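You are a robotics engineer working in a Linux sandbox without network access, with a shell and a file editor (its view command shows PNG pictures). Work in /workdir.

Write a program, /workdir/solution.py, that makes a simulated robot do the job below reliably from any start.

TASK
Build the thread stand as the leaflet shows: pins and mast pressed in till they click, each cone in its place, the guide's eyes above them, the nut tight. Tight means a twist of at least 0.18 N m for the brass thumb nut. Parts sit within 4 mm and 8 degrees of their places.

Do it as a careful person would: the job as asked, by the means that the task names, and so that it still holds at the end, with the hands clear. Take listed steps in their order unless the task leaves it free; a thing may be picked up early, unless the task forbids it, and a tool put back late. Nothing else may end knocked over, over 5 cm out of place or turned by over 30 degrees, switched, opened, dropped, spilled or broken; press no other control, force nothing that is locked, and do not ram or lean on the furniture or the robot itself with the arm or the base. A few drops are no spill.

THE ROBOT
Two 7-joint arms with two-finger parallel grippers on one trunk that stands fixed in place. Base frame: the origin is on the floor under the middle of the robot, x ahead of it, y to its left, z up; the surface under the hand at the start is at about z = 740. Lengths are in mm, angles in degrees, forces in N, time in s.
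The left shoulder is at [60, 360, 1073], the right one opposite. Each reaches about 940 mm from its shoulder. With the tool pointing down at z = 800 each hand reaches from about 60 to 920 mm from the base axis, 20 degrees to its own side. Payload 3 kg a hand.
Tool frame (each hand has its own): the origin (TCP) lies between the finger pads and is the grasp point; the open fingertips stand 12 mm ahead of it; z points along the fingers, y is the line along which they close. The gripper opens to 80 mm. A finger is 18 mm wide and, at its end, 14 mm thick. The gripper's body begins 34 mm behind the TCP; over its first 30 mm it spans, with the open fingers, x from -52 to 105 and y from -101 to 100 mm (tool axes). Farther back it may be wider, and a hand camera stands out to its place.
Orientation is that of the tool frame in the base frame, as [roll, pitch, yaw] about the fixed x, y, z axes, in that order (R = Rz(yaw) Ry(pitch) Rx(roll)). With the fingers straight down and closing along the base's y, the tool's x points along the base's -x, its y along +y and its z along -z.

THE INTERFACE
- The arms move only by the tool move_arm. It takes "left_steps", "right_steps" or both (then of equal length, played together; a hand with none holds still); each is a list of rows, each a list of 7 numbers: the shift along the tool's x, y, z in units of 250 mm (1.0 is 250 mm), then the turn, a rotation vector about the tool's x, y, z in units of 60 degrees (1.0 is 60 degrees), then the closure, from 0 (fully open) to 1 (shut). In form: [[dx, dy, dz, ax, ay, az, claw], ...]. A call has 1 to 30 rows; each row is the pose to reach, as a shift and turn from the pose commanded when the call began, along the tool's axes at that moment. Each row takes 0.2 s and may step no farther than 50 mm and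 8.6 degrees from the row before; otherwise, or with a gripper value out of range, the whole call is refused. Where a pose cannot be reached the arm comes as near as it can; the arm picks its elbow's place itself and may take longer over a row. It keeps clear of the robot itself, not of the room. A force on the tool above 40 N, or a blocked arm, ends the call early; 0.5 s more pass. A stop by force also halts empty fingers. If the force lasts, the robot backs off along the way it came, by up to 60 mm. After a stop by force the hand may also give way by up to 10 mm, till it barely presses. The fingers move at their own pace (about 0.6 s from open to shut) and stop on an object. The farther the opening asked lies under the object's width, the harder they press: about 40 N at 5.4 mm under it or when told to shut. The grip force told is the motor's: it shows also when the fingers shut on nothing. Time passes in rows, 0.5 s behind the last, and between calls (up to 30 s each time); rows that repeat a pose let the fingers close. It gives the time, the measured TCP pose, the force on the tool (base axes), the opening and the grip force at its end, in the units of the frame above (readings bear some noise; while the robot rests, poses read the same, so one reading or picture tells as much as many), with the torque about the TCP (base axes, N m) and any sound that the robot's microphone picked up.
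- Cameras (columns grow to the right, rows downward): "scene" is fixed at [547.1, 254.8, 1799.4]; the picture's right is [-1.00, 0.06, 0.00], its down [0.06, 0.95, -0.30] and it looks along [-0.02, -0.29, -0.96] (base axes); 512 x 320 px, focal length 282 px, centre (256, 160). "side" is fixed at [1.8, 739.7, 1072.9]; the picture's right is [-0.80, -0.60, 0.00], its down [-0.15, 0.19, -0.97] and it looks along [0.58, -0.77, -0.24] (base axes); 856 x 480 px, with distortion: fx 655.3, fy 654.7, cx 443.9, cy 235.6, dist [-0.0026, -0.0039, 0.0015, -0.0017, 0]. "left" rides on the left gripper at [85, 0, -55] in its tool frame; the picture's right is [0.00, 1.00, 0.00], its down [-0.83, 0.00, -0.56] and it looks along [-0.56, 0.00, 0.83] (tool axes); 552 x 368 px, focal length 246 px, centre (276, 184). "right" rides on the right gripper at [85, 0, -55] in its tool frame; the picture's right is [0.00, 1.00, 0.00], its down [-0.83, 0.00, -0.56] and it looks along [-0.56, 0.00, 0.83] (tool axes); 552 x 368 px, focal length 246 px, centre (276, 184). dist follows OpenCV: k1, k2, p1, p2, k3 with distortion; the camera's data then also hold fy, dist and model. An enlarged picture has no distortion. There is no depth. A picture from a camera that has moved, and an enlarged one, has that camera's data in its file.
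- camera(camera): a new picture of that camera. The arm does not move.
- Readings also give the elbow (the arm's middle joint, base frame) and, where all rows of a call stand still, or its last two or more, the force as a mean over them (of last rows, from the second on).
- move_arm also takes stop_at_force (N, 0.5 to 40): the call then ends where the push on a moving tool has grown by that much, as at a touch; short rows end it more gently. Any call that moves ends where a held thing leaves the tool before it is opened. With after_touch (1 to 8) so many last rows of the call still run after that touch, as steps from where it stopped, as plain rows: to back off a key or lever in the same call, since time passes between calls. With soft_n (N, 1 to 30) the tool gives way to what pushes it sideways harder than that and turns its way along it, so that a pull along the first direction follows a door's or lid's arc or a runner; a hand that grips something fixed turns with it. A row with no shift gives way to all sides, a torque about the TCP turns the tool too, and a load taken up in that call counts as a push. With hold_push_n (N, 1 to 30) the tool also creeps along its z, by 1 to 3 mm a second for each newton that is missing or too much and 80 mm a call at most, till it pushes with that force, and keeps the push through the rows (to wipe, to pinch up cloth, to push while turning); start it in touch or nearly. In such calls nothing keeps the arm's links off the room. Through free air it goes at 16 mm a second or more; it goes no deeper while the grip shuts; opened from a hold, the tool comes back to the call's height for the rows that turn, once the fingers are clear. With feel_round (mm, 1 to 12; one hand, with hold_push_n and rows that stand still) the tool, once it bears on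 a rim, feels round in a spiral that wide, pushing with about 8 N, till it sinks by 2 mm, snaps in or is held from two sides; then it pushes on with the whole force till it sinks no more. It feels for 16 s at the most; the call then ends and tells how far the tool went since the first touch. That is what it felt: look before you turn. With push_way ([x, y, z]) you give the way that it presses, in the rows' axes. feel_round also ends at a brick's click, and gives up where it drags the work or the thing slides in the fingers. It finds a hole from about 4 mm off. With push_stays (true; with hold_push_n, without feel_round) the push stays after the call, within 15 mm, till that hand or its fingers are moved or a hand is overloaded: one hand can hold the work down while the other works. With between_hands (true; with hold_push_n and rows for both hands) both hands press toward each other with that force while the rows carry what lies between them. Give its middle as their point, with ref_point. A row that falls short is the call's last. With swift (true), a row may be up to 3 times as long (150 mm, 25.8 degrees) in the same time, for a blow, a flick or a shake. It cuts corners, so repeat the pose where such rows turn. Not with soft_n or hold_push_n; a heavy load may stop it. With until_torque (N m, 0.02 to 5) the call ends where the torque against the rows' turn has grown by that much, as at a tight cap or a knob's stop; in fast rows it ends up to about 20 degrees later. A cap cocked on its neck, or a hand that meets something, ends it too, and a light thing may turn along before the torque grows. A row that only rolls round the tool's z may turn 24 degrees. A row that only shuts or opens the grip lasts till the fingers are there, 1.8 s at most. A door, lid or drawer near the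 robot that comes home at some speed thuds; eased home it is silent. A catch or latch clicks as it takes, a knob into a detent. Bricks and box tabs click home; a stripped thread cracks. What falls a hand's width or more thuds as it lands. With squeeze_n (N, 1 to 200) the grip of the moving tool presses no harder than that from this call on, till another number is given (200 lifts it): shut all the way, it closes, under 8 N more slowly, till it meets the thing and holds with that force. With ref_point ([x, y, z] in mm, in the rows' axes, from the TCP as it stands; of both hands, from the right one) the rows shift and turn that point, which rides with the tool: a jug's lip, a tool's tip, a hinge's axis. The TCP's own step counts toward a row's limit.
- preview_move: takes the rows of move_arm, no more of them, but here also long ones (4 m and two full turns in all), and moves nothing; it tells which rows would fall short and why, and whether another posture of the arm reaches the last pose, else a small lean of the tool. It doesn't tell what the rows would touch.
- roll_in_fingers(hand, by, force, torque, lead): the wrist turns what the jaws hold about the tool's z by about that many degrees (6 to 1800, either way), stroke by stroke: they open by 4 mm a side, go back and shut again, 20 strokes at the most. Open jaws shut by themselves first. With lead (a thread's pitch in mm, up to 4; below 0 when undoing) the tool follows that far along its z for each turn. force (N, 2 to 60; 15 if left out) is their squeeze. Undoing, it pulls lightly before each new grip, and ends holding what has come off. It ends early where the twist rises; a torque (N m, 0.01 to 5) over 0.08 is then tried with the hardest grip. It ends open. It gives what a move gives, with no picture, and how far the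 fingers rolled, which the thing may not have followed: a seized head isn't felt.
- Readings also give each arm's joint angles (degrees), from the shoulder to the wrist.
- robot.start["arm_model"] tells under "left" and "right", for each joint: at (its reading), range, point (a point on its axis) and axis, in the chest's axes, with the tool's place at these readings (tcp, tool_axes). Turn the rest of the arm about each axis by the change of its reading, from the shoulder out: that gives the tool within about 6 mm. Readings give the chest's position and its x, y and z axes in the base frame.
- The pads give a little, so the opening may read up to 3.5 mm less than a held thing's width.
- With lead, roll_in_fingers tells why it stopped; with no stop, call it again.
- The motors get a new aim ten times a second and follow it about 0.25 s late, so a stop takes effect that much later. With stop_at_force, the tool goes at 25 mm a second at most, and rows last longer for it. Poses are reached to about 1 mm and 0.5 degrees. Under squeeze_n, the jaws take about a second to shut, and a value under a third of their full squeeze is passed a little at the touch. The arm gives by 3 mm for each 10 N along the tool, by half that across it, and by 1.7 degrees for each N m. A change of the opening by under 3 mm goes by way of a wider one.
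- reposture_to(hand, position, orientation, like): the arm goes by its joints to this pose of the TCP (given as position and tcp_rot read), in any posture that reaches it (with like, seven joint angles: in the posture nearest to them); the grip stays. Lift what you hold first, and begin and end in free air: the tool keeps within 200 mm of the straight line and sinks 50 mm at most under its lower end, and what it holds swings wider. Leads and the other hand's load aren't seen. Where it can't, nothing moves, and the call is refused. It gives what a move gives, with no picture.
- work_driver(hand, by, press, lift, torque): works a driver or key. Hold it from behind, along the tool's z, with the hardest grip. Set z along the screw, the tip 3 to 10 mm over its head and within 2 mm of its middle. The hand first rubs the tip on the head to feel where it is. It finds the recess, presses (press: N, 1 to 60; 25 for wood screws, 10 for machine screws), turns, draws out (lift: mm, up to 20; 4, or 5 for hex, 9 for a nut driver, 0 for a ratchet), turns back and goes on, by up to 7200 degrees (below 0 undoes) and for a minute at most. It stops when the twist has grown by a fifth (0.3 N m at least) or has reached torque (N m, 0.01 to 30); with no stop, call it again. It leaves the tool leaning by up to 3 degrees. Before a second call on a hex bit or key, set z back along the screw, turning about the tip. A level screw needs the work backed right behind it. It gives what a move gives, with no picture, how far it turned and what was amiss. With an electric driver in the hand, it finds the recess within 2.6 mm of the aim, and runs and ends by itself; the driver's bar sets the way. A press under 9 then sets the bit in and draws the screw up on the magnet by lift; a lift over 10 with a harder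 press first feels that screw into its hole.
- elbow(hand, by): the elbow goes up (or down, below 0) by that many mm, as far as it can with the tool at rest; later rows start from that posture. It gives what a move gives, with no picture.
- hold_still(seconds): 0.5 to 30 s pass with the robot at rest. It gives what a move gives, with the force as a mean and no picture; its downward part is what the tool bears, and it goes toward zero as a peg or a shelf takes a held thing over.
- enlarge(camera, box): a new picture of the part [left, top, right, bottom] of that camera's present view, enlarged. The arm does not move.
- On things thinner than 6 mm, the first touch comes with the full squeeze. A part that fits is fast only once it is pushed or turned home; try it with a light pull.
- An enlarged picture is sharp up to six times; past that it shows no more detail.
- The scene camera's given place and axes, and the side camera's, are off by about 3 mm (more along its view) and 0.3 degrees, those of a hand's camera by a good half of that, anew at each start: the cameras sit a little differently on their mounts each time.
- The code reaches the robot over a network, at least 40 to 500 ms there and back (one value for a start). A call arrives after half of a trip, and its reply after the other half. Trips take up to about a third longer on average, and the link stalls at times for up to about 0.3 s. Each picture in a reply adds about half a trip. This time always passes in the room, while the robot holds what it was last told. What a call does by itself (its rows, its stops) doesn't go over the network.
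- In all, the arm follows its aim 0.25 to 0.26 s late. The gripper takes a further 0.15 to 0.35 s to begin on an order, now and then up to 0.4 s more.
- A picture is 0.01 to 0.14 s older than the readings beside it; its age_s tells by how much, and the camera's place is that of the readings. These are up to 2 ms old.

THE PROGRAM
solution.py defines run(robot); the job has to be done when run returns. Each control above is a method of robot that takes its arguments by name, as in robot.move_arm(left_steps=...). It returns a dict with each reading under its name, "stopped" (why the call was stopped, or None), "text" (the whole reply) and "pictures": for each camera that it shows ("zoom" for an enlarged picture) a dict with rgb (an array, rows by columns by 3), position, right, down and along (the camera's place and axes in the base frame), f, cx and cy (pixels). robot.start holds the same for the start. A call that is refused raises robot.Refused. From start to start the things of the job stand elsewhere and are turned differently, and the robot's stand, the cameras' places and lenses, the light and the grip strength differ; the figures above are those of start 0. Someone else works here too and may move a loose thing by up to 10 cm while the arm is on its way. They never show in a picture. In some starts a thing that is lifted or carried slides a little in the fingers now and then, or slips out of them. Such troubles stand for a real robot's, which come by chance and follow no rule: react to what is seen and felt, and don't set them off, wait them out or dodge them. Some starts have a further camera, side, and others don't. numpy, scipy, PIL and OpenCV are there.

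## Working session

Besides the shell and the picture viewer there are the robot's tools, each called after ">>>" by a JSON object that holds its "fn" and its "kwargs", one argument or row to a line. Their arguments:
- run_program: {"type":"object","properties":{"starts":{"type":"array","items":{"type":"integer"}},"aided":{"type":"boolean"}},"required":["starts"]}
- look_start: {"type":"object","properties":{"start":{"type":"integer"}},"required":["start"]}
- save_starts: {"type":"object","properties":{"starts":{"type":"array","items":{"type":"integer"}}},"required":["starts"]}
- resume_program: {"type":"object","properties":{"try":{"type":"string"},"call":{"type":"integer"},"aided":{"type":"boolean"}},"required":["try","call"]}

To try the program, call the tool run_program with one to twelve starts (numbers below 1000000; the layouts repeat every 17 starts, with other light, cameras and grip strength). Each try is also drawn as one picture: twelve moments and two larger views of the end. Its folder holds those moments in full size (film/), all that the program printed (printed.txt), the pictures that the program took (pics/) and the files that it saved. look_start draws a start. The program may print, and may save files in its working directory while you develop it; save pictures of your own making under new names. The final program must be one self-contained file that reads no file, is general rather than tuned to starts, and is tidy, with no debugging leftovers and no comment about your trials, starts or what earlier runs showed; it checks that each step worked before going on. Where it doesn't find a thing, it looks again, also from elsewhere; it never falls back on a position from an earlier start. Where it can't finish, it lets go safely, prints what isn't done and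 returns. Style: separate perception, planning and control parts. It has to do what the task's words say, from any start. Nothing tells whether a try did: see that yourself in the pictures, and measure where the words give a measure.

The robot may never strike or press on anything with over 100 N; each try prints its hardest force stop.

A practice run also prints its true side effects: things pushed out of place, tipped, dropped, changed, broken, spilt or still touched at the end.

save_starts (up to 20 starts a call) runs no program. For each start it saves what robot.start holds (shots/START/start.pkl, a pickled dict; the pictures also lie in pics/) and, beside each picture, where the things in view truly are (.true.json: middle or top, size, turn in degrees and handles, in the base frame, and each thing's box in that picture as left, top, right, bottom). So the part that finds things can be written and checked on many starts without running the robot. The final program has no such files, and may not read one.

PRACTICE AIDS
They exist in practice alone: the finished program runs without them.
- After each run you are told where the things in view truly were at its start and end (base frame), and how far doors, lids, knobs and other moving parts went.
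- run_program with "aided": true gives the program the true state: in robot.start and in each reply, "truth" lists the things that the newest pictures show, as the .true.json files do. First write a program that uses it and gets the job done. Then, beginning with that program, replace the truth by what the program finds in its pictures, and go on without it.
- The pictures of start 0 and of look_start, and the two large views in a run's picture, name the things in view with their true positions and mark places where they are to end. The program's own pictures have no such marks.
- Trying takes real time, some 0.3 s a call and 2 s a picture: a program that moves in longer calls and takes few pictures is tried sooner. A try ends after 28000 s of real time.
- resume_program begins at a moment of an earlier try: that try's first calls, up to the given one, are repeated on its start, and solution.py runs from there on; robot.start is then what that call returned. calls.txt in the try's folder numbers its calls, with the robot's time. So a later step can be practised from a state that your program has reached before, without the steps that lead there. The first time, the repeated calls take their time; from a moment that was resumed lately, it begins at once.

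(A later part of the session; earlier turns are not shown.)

View /workdir/pics/t.png

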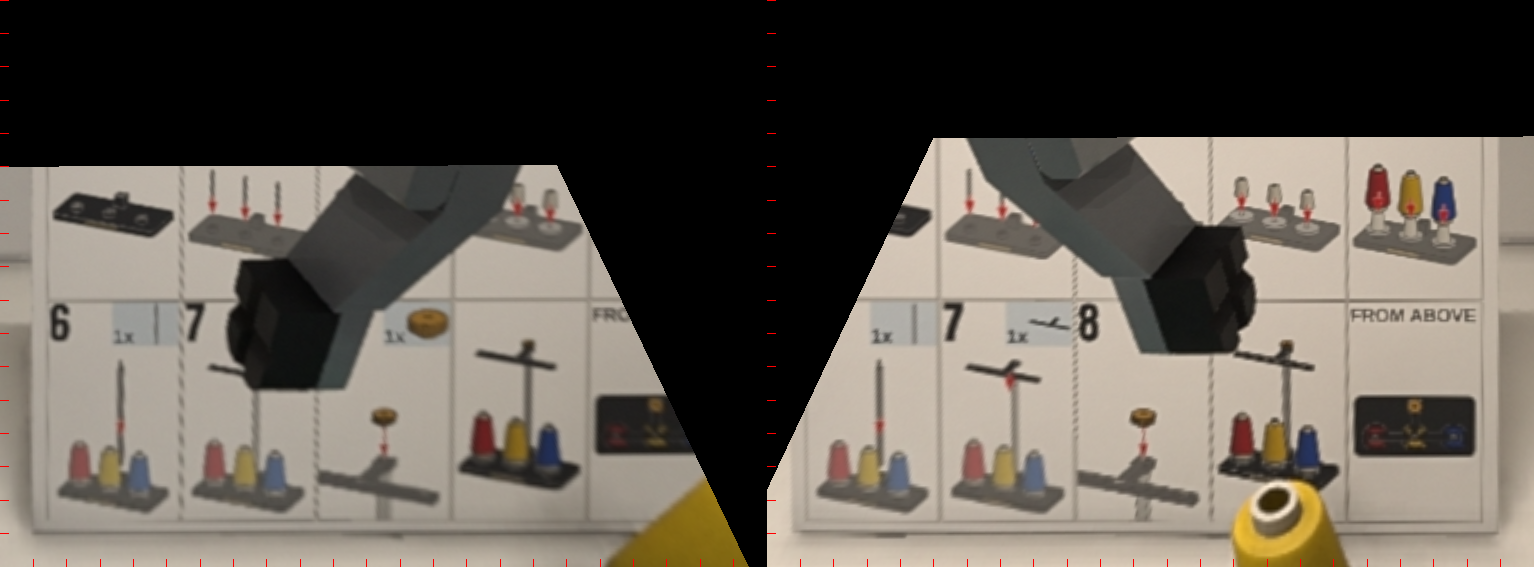

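```bash
cd /workdir; ls; ls src dev; cat src/00_geometry.py src/10_shape.py
```

```text
build.sh
data
dev
ov.py
pics
runs
shots
solution.py
src
start0
dev:
base0.py
basefit.py
basefit2.py
expo.py
grid.py
gridcal.py
lib.py
meas.py
mosaic.py
small.py
sv.py
sv2.py
t_ik.py
t_ik2.py
t_leaf.py
t_leaf2.py
t_mat.py
tile.py
x_common.py
x_phys1.py
x_phys2.py
x_phys3.py
x_phys4.py
x_phys5.py
x_survey.py

src:
00_geometry.py
10_shape.py
20_edges.py
50_arm.py
70_hand.py
"""Builds the thread stand of the leaflet with two arms and their hand cameras.

Parts of the program: geometry and part models, perception, planning, control, the job.
Lengths are in mm, angles in degrees, forces in N. A pose is a 4 x 4 matrix.
"""
import itertools
from dataclasses import dataclass, field

import cv2
import numpy as np
from scipy import ndimage
from scipy.spatial.transform import Rotation

# ======================================================================================
# Geometry
# ======================================================================================

X, Y, Z = np.eye(3)


def unit(v):
    v = np.asarray(v, float)
    return v / np.maximum(np.linalg.norm(v, axis=-1, keepdims=True), 1e-12)


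def norm(v):
    return float(np.linalg.norm(v))


def pose(rotation=None, position=(0, 0, 0)):
    T = np.eye(4)
    if rotation is not None:
        T[:3, :3] = rotation
    T[:3, 3] = position
    return T


def turn(axis, degrees):
    """The pose that turns about an axis through the origin."""
    return pose(cv2.Rodrigues(unit(axis) * np.radians(degrees))[0])


def shift(x=0.0, y=0.0, z=0.0):
    return pose(None, (x, y, z))


def inverse(T):
    return pose(T[:3, :3].T, -T[:3, :3].T @ T[:3, 3])


def apply(T, points):
    return np.asarray(points, float) @ T[:3, :3].T + T[:3, 3]


def turn_vector(R):
    return Rotation.from_matrix(R[:3, :3]).as_rotvec(degrees=True)


def angle_between(a, b):
    return float(np.degrees(np.arccos(np.clip(unit(a) @ unit(b), -1, 1))))


def heading(v):
    return float(np.degrees(np.arctan2(v[1], v[0])))


def wrap(degrees, period=360.0):
    return (degrees + period / 2) % period - period / 2


def nudged(T, step, pivot):
    """T shifted by step[:3] and turned about the pivot by step[3:] (radians)."""
    R = cv2.Rodrigues(np.asarray(step[3:], float))[0]
    return pose(R @ T[:3, :3], R @ (T[:3, 3] - pivot) + pivot + step[:3])


def swing(a, b):
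    """The smallest turn that takes direction a to direction b."""
    axis = np.cross(a, b)
    if norm(axis) < 1e-9:
        axis = np.cross(a, X if abs(a[0]) < 0.9 else Y)
    return turn(axis, angle_between(a, b))


def between(A, B, share):
    """The pose that share of the way from A to B."""
    step = np.radians(turn_vector(A[:3, :3].T @ B[:3, :3])) * share
    return pose(A[:3, :3] @ cv2.Rodrigues(step)[0], A[:3, 3] + share * (B[:3, 3] - A[:3, 3]))


def gap(A, B):
    """Distance and angle between two poses."""
    return norm(A[:3, 3] - B[:3, 3]), norm(turn_vector(A[:3, :3].T @ B[:3, :3]))


def _span(p, d, low, high):
    """The range of t in which p + t d lies between low and high."""
    d = np.where(np.abs(d) < 1e-9, 1e-9, d)
    a, b = (low - p) / d, (high - p) / d
    return np.minimum(a, b), np.maximum(a, b)


class Box:
    def __init__(self, xs, ys, zs):
        self.low, self.high = np.array([xs, ys, zs], float).T

    def distance(self, p):
        d = np.maximum(self.low - p, p - self.high)
        return np.linalg.norm(np.maximum(d, 0), axis=-1) + np.minimum(d.max(-1), 0)

    def blocks(self, p, d, skin):
        """Whether the lines from p to p + d pass through the box, deeper than skin."""
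        a, b = _span(p, d, self.low + skin, self.high - skin)
        return np.maximum(a.max(-1), 0) < np.minimum(b.min(-1), 1)

    def surface(self, step):
        axes = [np.linspace(a, b, int(np.ceil((b - a) / step)) + 1) for a, b in zip(self.low, self.high)]
        p = np.stack(np.meshgrid(*axes), -1).reshape(-1, 3)
        return p[self.distance(p) > -1e-6]


class Frustum:
    """A solid round the z axis (or a parallel to it), of radius r0 at z0 and r1 at z1."""

    def __init__(self, z0, z1, r0, r1=None, centre=(0, 0)):
        self.z0, self.z1, self.r0 = z0, z1, r0
        self.r1 = r0 if r1 is None else r1
        self.slope = (self.r1 - r0) / (z1 - z0)
        self.centre = np.array(centre, float)

    def radius(self, z):
        return self.r0 + self.slope * (np.clip(z, self.z0, self.z1) - self.z0)

    def distance(self, p):
        z = p[..., 2]
        out = np.hypot(p[..., 0] - self.centre[0], p[..., 1] - self.centre[1]) - self.radius(z)
        up = np.maximum(self.z0 - z, z - self.z1)
        return np.hypot(np.maximum(out, 0), np.maximum(up, 0)) + np.minimum(np.maximum(out, up), 0)

    def blocks(self, p, d, skin):
        t0, t1 = _span(p[..., 2], d[..., 2], self.z0 + skin, self.z1 - skin)
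        t0, t1 = np.maximum(t0, 0), np.minimum(t1, 1)
        q, e = p[..., :2] - self.centre, d[..., :2]
        r, dr = self.r0 - skin + self.slope * (p[..., 2] - self.z0), self.slope * d[..., 2]
        a, b, c = (e * e).sum(-1) - dr * dr, (q * e).sum(-1) - r * dr, (q * q).sum(-1) - r * r
        nearest = np.clip(-b / np.where(np.abs(a) < 1e-9, 1e-9, a), t0, np.maximum(t0, t1))
        return (t0 < t1) & (np.min([(a * t + 2 * b) * t + c for t in (t0, t1, nearest)], 0) < 0)

    def surface(self, step):
        levels = [(z, self.radius(z)) for z in np.linspace(self.z0, self.z1, int(np.ceil((self.z1 - self.z0) / step)) + 1)]
        levels += [(z, r) for z, rim in (levels[0], levels[-1]) for r in np.arange(0, rim - step / 2, step)]
        return np.vstack([ring(z, r, self.centre, max(6, int(2 * np.pi * r / step)))[0] for z, r in levels])

    def outline(self, eye, step):
        """Points and directions of the two lines at which the mantle turns away from the eye."""
        e = eye[:2] - self.centre
        reach = (self.r0 + self.slope * (eye[2] - self.z0)) / max(norm(e), 1e-6)
        if abs(reach) >= 0.995:
            return np.zeros((0, 3)), np.zeros((0, 3))
        lines = []
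        for side in (-1, 1):
            a = np.arctan2(e[1], e[0]) + side * np.arccos(reach)
            way = np.array([np.cos(a), np.sin(a)])
            lines.append(segment([*(self.centre + self.r0 * way), self.z0], [*(self.centre + self.r1 * way), self.z1], step))
        return joined(lines)


def ring(z, r, centre=(0, 0), count=36):
    """Points and directions of a level circle."""
    a = (np.arange(count) + 0.5) * 2 * np.pi / count
    c, s = np.cos(a), np.sin(a)
    return np.c_[centre[0] + r * c, centre[1] + r * s, np.full(count, float(z))], np.c_[-s, c, 0 * a]


def segment(a, b, step):
    a, b = np.array(a, float), np.array(b, float)
    count = max(2, int(round(norm(b - a) / step)))
    share = (np.arange(count)[:, None] + 0.5) / count
    return a + share * (b - a), np.tile(unit(b - a), (count, 1))


def rectangle(xs, ys, z, step, corner=0.0):
    """Points and directions of a level rectangle, without its corners."""
    (x0, x1), (y0, y1), c = xs, ys, corner
    return joined([segment((x0 + c, y, z), (x1 - c, y, z), step) for y in ys]
                  + [segment((x, y0 + c, z), (x, y1 - c, z), step) for x in xs])


def joined(lines):
    return np.vstack([p for p, _ in lines]), np.vstack([t for _, t in lines])

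class Shape:
    """A rigid thing: solids for hiding and for clearance, and the edges that pictures show."""

    def __init__(self, solids, lines=(), mantles=(), step=3.0):
        self.solids, self.mantles, self.step = list(solids), list(mantles), step
        self.lines = joined(lines) if len(lines) else (np.zeros((0, 3)), np.zeros((0, 3)))
        self.points = self.surface(7.0)
        self.middle = (self.points.min(0) + self.points.max(0)) / 2
        self.radius = float(np.linalg.norm(self.points - self.middle, axis=1).max())

    def surface(self, step):
        points = np.vstack([s.surface(step) for s in self.solids])
        return points[self.distance(points) > -0.5]

    def distance(self, points):
        return np.min([s.distance(points) for s in self.solids], 0)

    def hides(self, points, eye, skin=0.3):
        return np.any([s.blocks(points, eye - points, skin) for s in self.solids], 0)

    def edges(self, eye):
        """Points and directions of the edges that are seen from the eye."""
        points, ways = joined([self.lines] + [m.outline(eye, self.step) for m in self.mantles])
        seen = ~self.hides(points, eye)
        return points[seen], ways[seen]
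```

```bash
cd /workdir; cat src/20_edges.py src/50_arm.py src/70_hand.py
```

```text
# ======================================================================================
# Perception: pictures, and the fit of a model's edges to them
# ======================================================================================


class View:
    """A picture with its camera. blockers are (pose, shape) pairs that may hide things."""

    def __init__(self, picture, mount_error=np.eye(4), blockers=()):
        axes = np.c_[picture["right"], picture["down"], picture["along"]]
        u, _, v = np.linalg.svd(axes)
        self.told = pose(u @ v, picture["position"])
        self.camera = self.told @ mount_error
        self.f, self.centre = float(picture["f"]), np.array([picture["cx"], picture["cy"]], float)
        self.rgb = np.asarray(picture["rgb"], np.uint8)
        self.blockers = list(blockers)
        self.tone = cv2.GaussianBlur(np.sqrt(self.rgb.astype(np.float32) + 12), (0, 0), 0.7)

    @property
    def eye(self):
        return self.camera[:3, 3]

    def local(self, points):
        return (np.asarray(points, float) - self.eye) @ self.camera[:3, :3]

    def project(self, points):
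        q = self.local(points)
        return self.centre + self.f * q[..., :2] / np.maximum(q[..., 2:], 1e-3)

    def scale(self, point):
        """Pixels per mm at that point."""
        return self.f / max(self.local(point)[2], 1.0)

    def ray(self, pixels):
        q = (np.asarray(pixels, float) - self.centre) / self.f
        return unit(np.concatenate([q, np.ones_like(q[..., :1])], -1) @ self.camera[:3, :3].T)

    def at_height(self, pixels, z):
        d = self.ray(pixels)
        return self.eye + d * ((z - self.eye[2]) / np.minimum(d[..., 2:], -1e-3))

    def shows(self, points, border=2):
        """Whether the points lie in the picture, with no blocker before them."""
        u = self.project(points)
        seen = ((u > border) & (u < np.array(self.rgb.shape[1::-1]) - border)).all(-1)
        for T, shape in self.blockers:
            back = inverse(T)
            seen &= ~shape.hides(apply(back, points), apply(back, self.eye), skin=-0.5)
        return seen


def sample(image, pixels):
    """The image's values at these places; pixel i covers i to i + 1."""
    u = (np.asarray(pixels) - 0.5).astype(np.float32)
    flat = u.reshape(-1, 2)
    count = len(flat)
    flat = np.vstack([flat, np.zeros((-count % 1024, 2), np.float32)]).reshape(-1, 1024, 2)
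    values = cv2.remap(image, flat[..., 0], flat[..., 1], cv2.INTER_LINEAR, borderMode=cv2.BORDER_REPLICATE)
    return values.reshape(-1, *image.shape[2:])[:count].reshape(u.shape[:-1] + image.shape[2:])


class EdgeSearch:
    """The edges that a view shows across the model's edges, up to reach pixels away."""

    def __init__(self, shape, T, view, reach, pivot):
        points, ways = shape.edges(apply(inverse(T), view.eye))
        points, ways = apply(T, points), ways @ T[:3, :3].T
        self.expected = len(points)
        seen = view.shows(points)
        points, ways = points[seen], ways[seen]
        self.points, self.count = points, len(points)
        if not self.count:
            return
        u = view.project(points)
        along = unit(view.project(points + 0.1 * ways) - u)
        across = np.c_[-along[:, 1], along[:, 0]]
        self.offsets = np.arange(-np.ceil(reach) - 2, np.ceil(reach) + 2.1, 1.0)
        line = u[:, None] + self.offsets[:, None] * across[:, None]
        strips = [sample(view.tone, line + s * along[:, None]) for s in (-1.5, 0, 1.5)]
        steep = np.linalg.norm(np.gradient(sum(strips) / 3, axis=1), axis=-1)
        slant = np.linalg.norm(strips[2] - strips[0], axis=-1) / 3
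        left, middle, right = steep[:, :-2], steep[:, 1:-1], steep[:, 2:]
        strength = np.maximum(middle - 1.2 * slant[:, 1:-1] - 0.04, 0) * ((middle > left) & (middle >= right))
        self.strength = strength / (strength + 0.15)
        self.places = self.offsets[1:-1] + np.clip((left - right) / (2 * np.minimum(left - 2 * middle + right, -1e-9)), -0.5, 0.5)
        q = view.local(points)
        inward = -(across * q[:, :2]).sum(1) / q[:, 2]
        g = (np.c_[across, inward] * (view.f / q[:, 2:])) @ view.camera[:3, :3].T
        self.jacobian = np.c_[g, np.cross(points - pivot, g)]

    def pull(self, step, blur):
        """Normal equations that draw the model, moved by step, to the edges near it."""
        miss = self.places - (self.jacobian @ step)[:, None]
        share = self.strength * np.exp(-0.5 * (miss / blur) ** 2)
        share /= share.sum(1, keepdims=True) + 0.15
        weighted = self.jacobian.T / blur ** 2
        return (weighted * share.sum(1)) @ self.jacobian, weighted @ (share * miss).sum(1)

    def support(self, blur=1.2):
        return (self.strength * np.exp(-0.5 * (self.places / blur) ** 2)).max(1)


@dataclass
class Fit:
    T: np.ndarray
    score: float            # share of the model's visible edges that the pictures bear out
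    seen: float             # share of its edges that lie in the pictures, unhidden
    firmness: np.ndarray    # information matrix of a shift and a turn about the shape's middle


def prior(shift_sigma, turn_sigma, axes=np.eye(3)):
    """An information matrix from standard deviations along and about these axes."""
    weights = 1 / np.r_[np.broadcast_to(shift_sigma, 3), np.radians(np.broadcast_to(turn_sigma, 3))] ** 2
    frame = np.kron(np.eye(2), axes[:3, :3])
    return frame @ np.diag(weights) @ frame.T


def difference(T, T0, shape):
    """The step, about the shape's middle, that leads from T0 to T."""
    return np.r_[apply(T, shape.middle) - apply(T0, shape.middle), np.radians(turn_vector(T[:3, :3] @ T0[:3, :3].T))]


def fit_edges(shape, T0, views, reach, belief=None, finest=0.8):
    """The pose near T0 at which the shape's edges lie on those of the views.

    reach is how far off T0 may be; belief is the information matrix that holds it to T0.
    """
    belief = prior(50, 30) if belief is None else belief
    T = T0
    blur = max(reach * max(v.scale(apply(T0, shape.middle)) for v in views) / 2, finest)
    rounds = 0
    firmness = np.zeros((6, 6))
    while rounds < 2:
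        rounds += blur <= finest
        pivot = apply(T, shape.middle)
        searches = [s for s in (EdgeSearch(shape, T, v, 2.5 * blur + 1, pivot) for v in views) if s.count]
        if not searches:
            return Fit(T0, 0.0, 0.0, firmness)
        step, off = np.zeros(6), difference(T, T0, shape)
        for _ in range(5):
            pulls = [s.pull(step, blur) for s in searches]
            firmness = sum(h for h, _ in pulls)
            step = step + np.linalg.solve(firmness + belief, sum(g for _, g in pulls) - belief @ (off + step))
        T = nudged(T, step, pivot)
        blur = max(blur / 1.6, finest)
    return Fit(T, *edge_score(shape, T, views), firmness)


def edge_score(shape, T, views):
    searches = [EdgeSearch(shape, T, v, 3, T[:3, 3]) for v in views]
    count = sum(s.count for s in searches)
    support = sum(s.support().sum() for s in searches if s.count)
    return support / (count + 5), count / max(sum(s.expected for s in searches), 1)



# ======================================================================================
# Planning: what the arms reach
# ======================================================================================

DOWN = np.diag([-1.0, 1.0, -1.0, 1.0])      # fingers down, camera toward the robot


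class Arm:
    """The joints of one arm. All methods work on many postures at once."""

    def __init__(self, model, chest):
        self.rest = np.array(model["at"], float)
        self.low, self.high = np.array(model["range"], float).T
        self.points = apply(chest, model["point"])
        self.axes = unit(model["axis"]) @ chest[:3, :3].T
        self.tool = chest @ pose(np.array(model["tool_axes"]).T, model["tcp"])
        self.roll_sign = float(np.sign(self.axes[6] @ self.tool[:3, 2]))
        self.skews = [np.cross(np.eye(3), axis) for axis in self.axes]

    def forward(self, q):
        """Tool poses, joint axes and joint places."""
        R, t = np.tile(np.eye(3), (len(q), 1, 1)), np.zeros((len(q), 3))
        axes, points = [], []
        for axis, point, K, angle in zip(self.axes, self.points, self.skews, np.radians(q - self.rest).T):
            axes.append(R @ axis)
            points.append(R @ point + t)
            R = R @ (np.eye(3) + np.sin(angle)[:, None, None] * K + (1 - np.cos(angle))[:, None, None] * (K @ K))
            t = points[-1] - R @ point
        T = np.tile(np.eye(4), (len(q), 1, 1))
        T[:, :3, :3], T[:, :3, 3] = R, t
        return T @ self.tool, np.stack(axes, 1), np.stack(points, 1)

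    def _jacobian(self, q):
        T, axes, points = self.forward(q)
        return T, np.concatenate([np.cross(axes, T[:, None, :3, 3] - points) / 300, axes], 2).transpose(0, 2, 1)

    def approach(self, q, goals, rounds):
        """Postures nearer to the goals, with the spare freedom used to stay off the limits."""
        for _ in range(rounds):
            T, J = self._jacobian(q)
            miss = np.c_[(goals - T)[:, :3, 3] / 300, np.cross(T[:, :3, :3], goals[:, :3, :3], axis=1).sum(2) / 2]
            crowding = np.maximum(self.low + 25 - q, 0) - np.maximum(q - self.high + 25, 0)
            wish = np.radians(0.25 * crowding + (self.rest - q) * [0.03, 0.03, 0.1, 0, 0.03, 0, 0])[..., None]
            gain = np.linalg.solve(J @ J.transpose(0, 2, 1) + 1e-3 * np.eye(6), miss[..., None] - J @ wish)
            step = np.degrees(wish + J.transpose(0, 2, 1) @ gain)[..., 0]
            q = np.clip(q + step / np.maximum(np.abs(step).max(1, keepdims=True) / 25, 1), self.low, self.high)
        return q

    def solve(self, goals):
        """The postures that are reached by moving from the rest to the goals, and the strain of each."""
        goals = np.asarray(goals)
        lean, roll = lean_and_roll(self.tool, goals)
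        both = np.concatenate([goals, goals])
        lean, roll = np.vstack([lean, lean]), np.r_[roll, roll - 360 * np.where(roll > 0, 1, -1)]
        q = np.tile(self.rest, (len(both), 1))
        for share in np.linspace(0.1, 1, 10):
            q = self.approach(q, part_way(self.tool, both, lean, roll, share), 2)
        q = self.approach(q, both, 6)
        strain = self.strain(q, both).reshape(2, -1)
        best, index = strain.argmin(0), np.arange(len(goals))
        return q.reshape(2, -1, 7)[best, index], strain[best, index]

    def strain(self, q, goals):
        """0 for an easy posture, 1 at the verge of what is sensible, more beyond."""
        T, J = self._jacobian(q)
        off = np.linalg.norm((T - goals)[:, :3, 3], axis=1) + 100 * np.abs((T - goals)[:, :3, :3]).max((1, 2))
        margin = np.minimum(q - self.low, self.high - q).min(1)
        agility = np.linalg.svd(J, compute_uv=False)[:, -1]
        return np.max([0 * off, (35 - margin) / 27, (0.35 - agility) / 0.2, np.where(off > 6, 2 + off / 100, 0)], 0)

    def balls(self, q):
        """Middles and radii of balls that cover the wrist and the forearm."""
        points = self.forward(q)[2]
        elbow, wrist = points[:, 3], points[:, 5]
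        shares = np.linspace(0, 1, 6)[:, None]
        return wrist[:, None] + shares * (elbow - wrist)[:, None], np.array([90, 90, 80, 75, 80, 85])


def lean_and_roll(start, goals):
    """For each goal, the turn (base axes) that brings the tool's z there, and the roll round it that is left."""
    axis = np.cross(start[:3, 2], goals[:, :3, 2])
    lean = unit(axis) * np.degrees(np.arctan2(np.linalg.norm(axis, axis=1), goals[:, :3, 2] @ start[:3, 2]))[:, None]
    x = Rotation.from_rotvec(lean, degrees=True).apply(start[:3, 0])
    return lean, np.degrees(np.arctan2(-(x * goals[:, :3, 1]).sum(1), (x * goals[:, :3, 0]).sum(1)))


def part_way(start, goals, lean, roll, share):
    """The poses that share of the way from start to the goals, leaning and rolling as given."""
    share = np.reshape(share, (-1, 1))
    leaned = Rotation.from_rotvec(lean * share, degrees=True).as_matrix()
    rolled = Rotation.from_rotvec(roll[:, None] * share * Z, degrees=True).as_matrix()
    T = np.tile(np.eye(4), (len(leaned), 1, 1))
    T[:, :3, :3] = leaned @ start[:3, :3] @ rolled
    T[:, :3, 3] = start[:3, 3] + share * (goals[:, :3, 3] - start[:3, 3])
    return T


def line(start, goal, pace, roll_near=0.0):
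    """Poses on the straight way to the goal, at most pace mm and 7.5 degrees apart.

    The tool rolls that way round which comes nearest to roll_near.
    """
    lean, roll = lean_and_roll(start, goal[None])
    roll = roll_near + wrap(roll - roll_near)
    count = int(np.ceil(max(norm((goal - start)[:3, 3]) / pace, (norm(lean) + abs(roll[0])) / 7.5, 1)))
    return list(part_way(start, goal[None], lean, roll, np.arange(1, count + 1) / count))


# ======================================================================================
# Control: the hands
# ======================================================================================

FULL_OPENING = 80.0


class Trouble(Exception):
    """A step did not work. The job looks again and tries anew."""


class Body:
    """The robot and its latest readings."""

    def __init__(self, robot):
        self.robot, self.readings = robot, dict(robot.start)
        self.sounds = []

    def call(self, control, **arguments):
        try:
            reply = getattr(self.robot, control)(**arguments)
        except self.robot.Refused as refusal:
            raise Trouble(f"{control} was refused: {refusal}") from refusal
        self.readings.update(reply)
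        self.sounds += [str(value) for key, value in reply.items() if key == "heard" and value]
        return reply


class Hand:
    def __init__(self, body, name):
        self.body, self.name = body, name
        self.side = 1 if name == "left" else -1
        start = body.robot.start
        self.arm = Arm(start["arm_model"][name], pose(np.array(start["chest axes"]).T, start["chest position"]))
        self.asked_opening = FULL_OPENING
        self.mount_error = np.eye(4)

    def reading(self, key):
        return np.array(self.body.readings[f"{self.name}_{key}"], float)

    @property
    def T(self):
        return pose(Rotation.from_euler("xyz", self.reading("tcp_rot"), degrees=True).as_matrix(), self.reading("position"))

    @property
    def joints(self):
        return self.reading("joint angles")

    @property
    def opening(self):
        return float(self.reading("opening"))

    def rows(self, poses):
        back, claw = inverse(self.T), 1 - self.asked_opening / FULL_OPENING
        return [np.r_[(back @ T)[:3, 3] / 250, turn_vector(back @ T) / 60, claw].tolist() for T in poses]

    def play(self, poses, **options):
        """Moves through poses that lie a row apart. Gives the reason for a stop, if there was one."""
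        poses = list(poses)
        while poses:
            count = len(poses) if len(poses) <= 22 else 20
            reply = self.body.call("move_arm", **{f"{self.name}_steps": self.rows(poses[:count])}, **options)
            if reply["stopped"]:
                return reply["stopped"]
            poses = poses[count:]
            if poses:
                poses = line(self.T, poses[0], 45) + poses[1:]
        return None

    def move(self, goal, pace=35.0, rest=0, **options):
        return self.play(line(self.T, goal, pace) + [goal] * rest, **options)

    def picture(self, box=None):
        if box is None:
            return self.body.call("camera", camera=self.name)["pictures"][self.name]
        return self.body.call("enlarge", camera=self.name, box=[float(b) for b in box])["pictures"]["zoom"]
```

```bash
cd /workdir; cat dev/lib.py dev/x_common.py dev/x_survey.py dev/gridcal.py dev/tile.py; cat build.sh
```

```text
import glob,pickle,json,sys,os,time
for _f in sorted(glob.glob('/workdir/src/*.py')):
    exec(compile(open(_f).read(),_f,'exec'))
def load(n): return pickle.load(open(n if n.endswith('.pkl') else n+'.pkl','rb'))
def draw(view,items,s=2,gamma=0.7):
    im=cv2.resize((255*(view.rgb/255.)**gamma).astype(np.uint8),None,fx=s,fy=s,interpolation=cv2.INTER_CUBIC)
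    for shape,T in items:
        e=EdgeSearch(shape,T,view,3,T[:3,3])
        if not e.count: continue
        for u,w in zip(view.project(e.points),e.support()):
            cv2.circle(im,(int((u[0]*s-.5)*16),int((u[1]*s-.5)*16)),14,(0,255,255) if w>0.35 else (255,0,0),-1,cv2.LINE_AA,4)
    return im
def show(ims,cols=2,out='/workdir/pics/t.png'):
    h=max(i.shape[0] for i in ims); w=max(i.shape[1] for i in ims)
    W=np.zeros((h*((len(ims)+cols-1)//cols),w*cols,3),np.uint8)
    for k,i in enumerate(ims): W[(k//cols)*h:(k//cols)*h+i.shape[0],(k%cols)*w:(k%cols)*w+i.shape[1]]=i
    cv2.imwrite(out,W[...,::-1])
np.set_printoptions(precision=2,suppress=True,linewidth=170)

import pickle
CAMERA = pose(np.array([[0, 1, 0], [-0.8267, 0, -0.5626], [-0.5626, 0, 0.8267]]).T, (85, 0, -55))
def L(*a):
    open('log.txt','a').write(' '.join(str(np.round(x,2) if isinstance(x,(np.ndarray,float,tuple)) else x) for x in a)+'\n')
def look_at(target, az, slant, dist, off=0):
    T = turn(Z, az) @ DOWN @ turn(Y, 34.2 - slant + off)
    way = apply(turn(Z, az), [np.sin(np.radians(slant)), 0, -np.cos(np.radians(slant))])
    T[:3, 3] = np.array(target) - dist * way - T[:3, :3] @ CAMERA[:3, 3]
    return T
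def st(h, tag=''):
    r = h.body.readings
    L(tag, h.name, 't', r['time'], 'p', h.T[:3, 3], 'F', h.reading('force'), 'M', h.reading('moment'), 'op', h.opening, r[h.name + '_finger_force'], 'stop', r['stopped'], h.body.sounds)
    extra = [l for l in r['text'].split('\n') if not l.startswith(('left_', 'right_', 'chest', 'time', 'truth', 'left joints', 'right joints', 'stopped'))]
    if extra: L('      TEXT', ' | '.join(extra)[:500])
    h.body.sounds.clear()
def go(h, T, pace=45, rest=0):
    q, s = h.arm.solve([T])
    stop = h.play(line(h.T, T, pace, h.arm.roll_sign * (q[0, 6] - h.joints[6])) + [T] * rest)
    if stop or gap(h.T, T)[0] > 5 or s[0] > .8: L('GO', h.name, stop, gap(h.T, T), s[0], h.joints)
def settle(h, T):
    for k in range(4):
        d, a = gap(h.T, T)
        if d < .35 and a < .25: break
        h.move(T, rest=1)
    L('   settle', k, gap(h.T, T))
def up(T, dz): return shift(0, 0, dz) @ T
def at_z(T, z): return up(T, z - T[2, 3])
def travel(h, T, z=1000):
    if h.T[2, 3] < z: go(h, at_z(h.T, z))
    go(h, at_z(T, max(z, T[2, 3])))
    go(h, T)
def grip(h, w, **o):
    h.asked_opening = w; h.play([h.T], **o)
def snap(h, name, P, half):
    cam = h.T @ CAMERA; q = apply(inverse(cam), P); u = np.array([276, 184]) + 246 * q[:2] / q[2]
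    r = min(max(half * 246 / q[2], 30.7), 184); u = np.clip(u, [1.5 * r, r], [552 - 1.5 * r, 368 - r])
    p = h.picture([u[0] - 1.5 * r, u[1] - r, u[0] + 1.5 * r, u[1] + r])
    p = dict(p, T=h.T, hand=h.name, state={k: v for k, v in h.body.readings.items() if k != 'pictures'})
    cv2.imwrite(name + '.png', p['rgb'][..., ::-1]); pickle.dump(p, open(name + '.pkl', 'wb'))
    return p
def park(h): travel(h, shift(400, h.side * 380, 1120) @ DOWN, 1050)
def tr(body, name):
    L('   TRUTH', [(o['name'][-8:], o['centre'], o['yaw'], o['tilt']) for o in body.readings.get('truth', []) if name in o['name']])

import pickle
CAMERA = pose(np.array([[0, 1, 0], [-0.8267, 0, -0.5626], [-0.5626, 0, 0.8267]]).T, (85, 0, -55))
def tool_for_camera(eye, yaw, tilt):
    T = turn(Z, yaw) @ DOWN @ turn(Y, tilt)
    T[:3, 3] = np.array(eye) - T[:3, :3] @ CAMERA[:3, 3]
    return T
def go(h, T):
    q, s = h.arm.solve([T])
    stop = h.play(line(h.T, T, 45, h.arm.roll_sign * (q[0, 6] - h.joints[6])) + [T] * 2)
    log.write(f"{h.name} {stop} gap {np.round(gap(h.T,T),2)} strain {s[0]:.2f} q {h.joints} mine {q[0].round(1)}\n")
def run(robot):
    global log
    log = open('log.txt', 'w')
    body = Body(robot); hands = [Hand(body, 'left'), Hand(body, 'right')]
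    data = {'start': {k: v for k, v in robot.start.items() if k != 'pictures'}, 'views': []}
    park = lambda h: shift(400, h.side * 480, 1080) @ DOWN
    go(hands[1], park(hands[1]))
    for h in hands:
        s = h.side
        for eye, yaw, tilt in [((480, 420 * s, 1130), 0, 32), ((600, 400 * s, 1130), 0, 10), ((600, 130 * s, 1130), 0, 10), ((480, 140 * s, 1130), 0, 32),
                               ((480, 160 * s, 1050), -90 * s, 20), ((580, 100 * s, 1080), -165 * s, 25)]:
            go(h, tool_for_camera(eye, yaw, tilt))
            p = h.picture([92, 0, 460, 245.33])
            data['views'].append(dict(hand=h.name, pic=p, T=h.T, q=h.joints, truth=body.readings.get('truth')))
        go(h, park(h))
    pickle.dump(data, open('survey.pkl', 'wb'))
    log.close()
src=open('/workdir/dev/basefit2.py').read()
exec(src[:src.index('for h in pics:\n    for p in pics[h]: print')])
def ridges(v,G,pitch=10.,reach=3.5):
    # G: mat pose
    corners=apply(inverse(G),v.at_height(np.array([[0,0],[552,0],[0,368],[552,368.]]),G[2,3]))
    lo=np.maximum(corners.min(0)[:2],-400)//pitch; hi=np.minimum(corners.max(0)[:2],400)//pitch
    I,J=[a.ravel() for a in np.meshgrid(np.arange(lo[0],hi[0]+1),np.arange(lo[1],hi[1]+1))]
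    P=np.vstack([np.c_[I,J+.5,0*I],np.c_[I+.5,J,0*I]])*pitch; A=np.repeat([X,Y],len(I),0); B=np.repeat([Y,X],len(I),0)
    ok=v.shows(apply(G,P),10); P,A,B=P[ok],A[ok],B[ok]
    s=np.arange(-4.8,4.81,.2)
    pts=P[:,None,None]+s[None,:,None,None]*A[:,None,None]+np.arange(-3,3.1,1)[None,None,:,None]*B[:,None,None]
    val=sample(v.rgb.astype(np.float32),v.project(apply(G,pts)))
    green=((val[...,1]>1.15*val[...,0])&(val[...,1]>35)).all((1,2))
    pr=val.sum(-1).mean(-1); pr/=pr.mean(1,keepdims=True)
    r=-ndimage.gaussian_filter1d(pr,2.5,axis=1,order=2,mode='nearest'); r[:,np.abs(s)>reach]=-1
    k=np.clip(r.argmax(1),1,len(s)-2); i=np.arange(len(k)); a,b,c=r[i,k-1],r[i,k],r[i,k+1]
    off=s[k]+.2*np.clip((a-c)/(2*np.minimum(a-2*b+c,-1e-9)),-.5,.5)
    ok=green&(b>0.002)&(a>-1)&(c>-1)
    return v.project(apply(G,P+off[:,None]*A))[ok],A[ok],(P*A).sum(1)[ok],off[ok]
C={'left':np.r_[-1.8,-.5,-2.5,np.radians([-.06,-.14,0])],'right':np.r_[-1.3,-.8,-2,np.radians([.11,.17,0])]}
G=shift(570,0,749)
v=View(pics['left'][1],nudged(np.eye(4),C['left'],np.zeros(3)))
for it in range(3):
    u,A,c,off=ridges(v,G,reach=4.7); d=[np.angle(np.exp(2j*np.pi*off[A[:,k]>0]/10).mean())*10/2/np.pi for k in (0,1)]; G=G@shift(*d); print(d,off.std(),len(off))
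data=[]
for h in pics:
    for p in pics[h]:
        v=View(p,nudged(np.eye(4),C[h],np.zeros(3))); u,A,c,off=ridges(v,G); data.append((h,v,u,A,c,jac(h,p['joints'],0)[0]))
for mode in ('free','cam','joints','focal'):
    def res(x,split=False):
        Gn=nudged(G,x[:6],G[:3,3]); out=[]
        for i,(h,v,u,A,c,J) in enumerate(data):
            cam=v.told; o=h=='right'
            if mode=='joints':
                for (a,p),dq in zip(J,x[19+7*o:26+7*o]): cam=nudged(cam,np.r_[0,0,0,a*dq/57.3],p)
            v.camera=inverse(Gn)@cam@nudged(np.eye(4),x[6+6*o:12+6*o] if mode!='free' else x[19+6*i:25+6*i],np.zeros(3))
            if mode=='focal': u=v.centre+(u-v.centre)*(1+x[19+3*o]/100)+x[20+3*o:22+3*o]*v.f/246
            out.append((v.at_height(u,0)*A).sum(1)-c*(1+x[18]/100))
        if split: return out
        return np.r_[np.concatenate(out),x[18]*(.1 if mode!='free' else 100),x[19:]*(1 if mode=='joints' else .01),x[:18]*(.01 if mode!='free' else 100)]
    r=least_squares(res,np.zeros(19+{'free':96,'cam':0,'joints':14,'focal':6}[mode]),loss='soft_l1',f_scale=.1,x_scale='jac',max_nfev=40); x=r.x
    mad=lambda o:1.48*np.median(np.abs(o))
    S6=np.array([1,1,1,57.3,57.3,57.3])
    print(mode,mad(np.concatenate(res(x,True))).round(3),np.array([mad(o) for o in res(x,True)]),'\n ',x[:6]*S6,x[6:12]*S6,x[12:18]*S6,x[18],'\n ',x[19:] if mode!='free' else x[19:].reshape(-1,6)*S6)
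import sys
from PIL import Image, ImageDraw
import os
def tile(files,out,cols=2,scale=1.0,flip=False):
    ims=[Image.open(f).convert('RGB') for f in files]
    if flip: ims=[i.rotate(180) for i in ims]
    w=int(max(i.width for i in ims)*scale); h=int(max(i.height for i in ims)*scale)
    W=Image.new('RGB',(w*cols,h*((len(ims)+cols-1)//cols)))
    for k,i in enumerate(ims):
        i=i.resize((int(i.width*scale),int(i.height*scale)),Image.BICUBIC)
        ImageDraw.Draw(i).text((3,3),os.path.basename(files[k]),fill=(255,0,255))
        W.paste(i,((k%cols)*w,(k//cols)*h))
    W.save(out)
if __name__=='__main__':
    a=sys.argv
    tile(a[5:],a[1],int(a[2]),float(a[3]),a[4]=='1')
#!/bin/bash
# usage: build.sh [extra files appended]  -> solution.py
cd /workdir
cat src/*.py "$@" > solution.py
python3 -c "import ast;ast.parse(open('solution.py').read())" && wc -l solution.py
```

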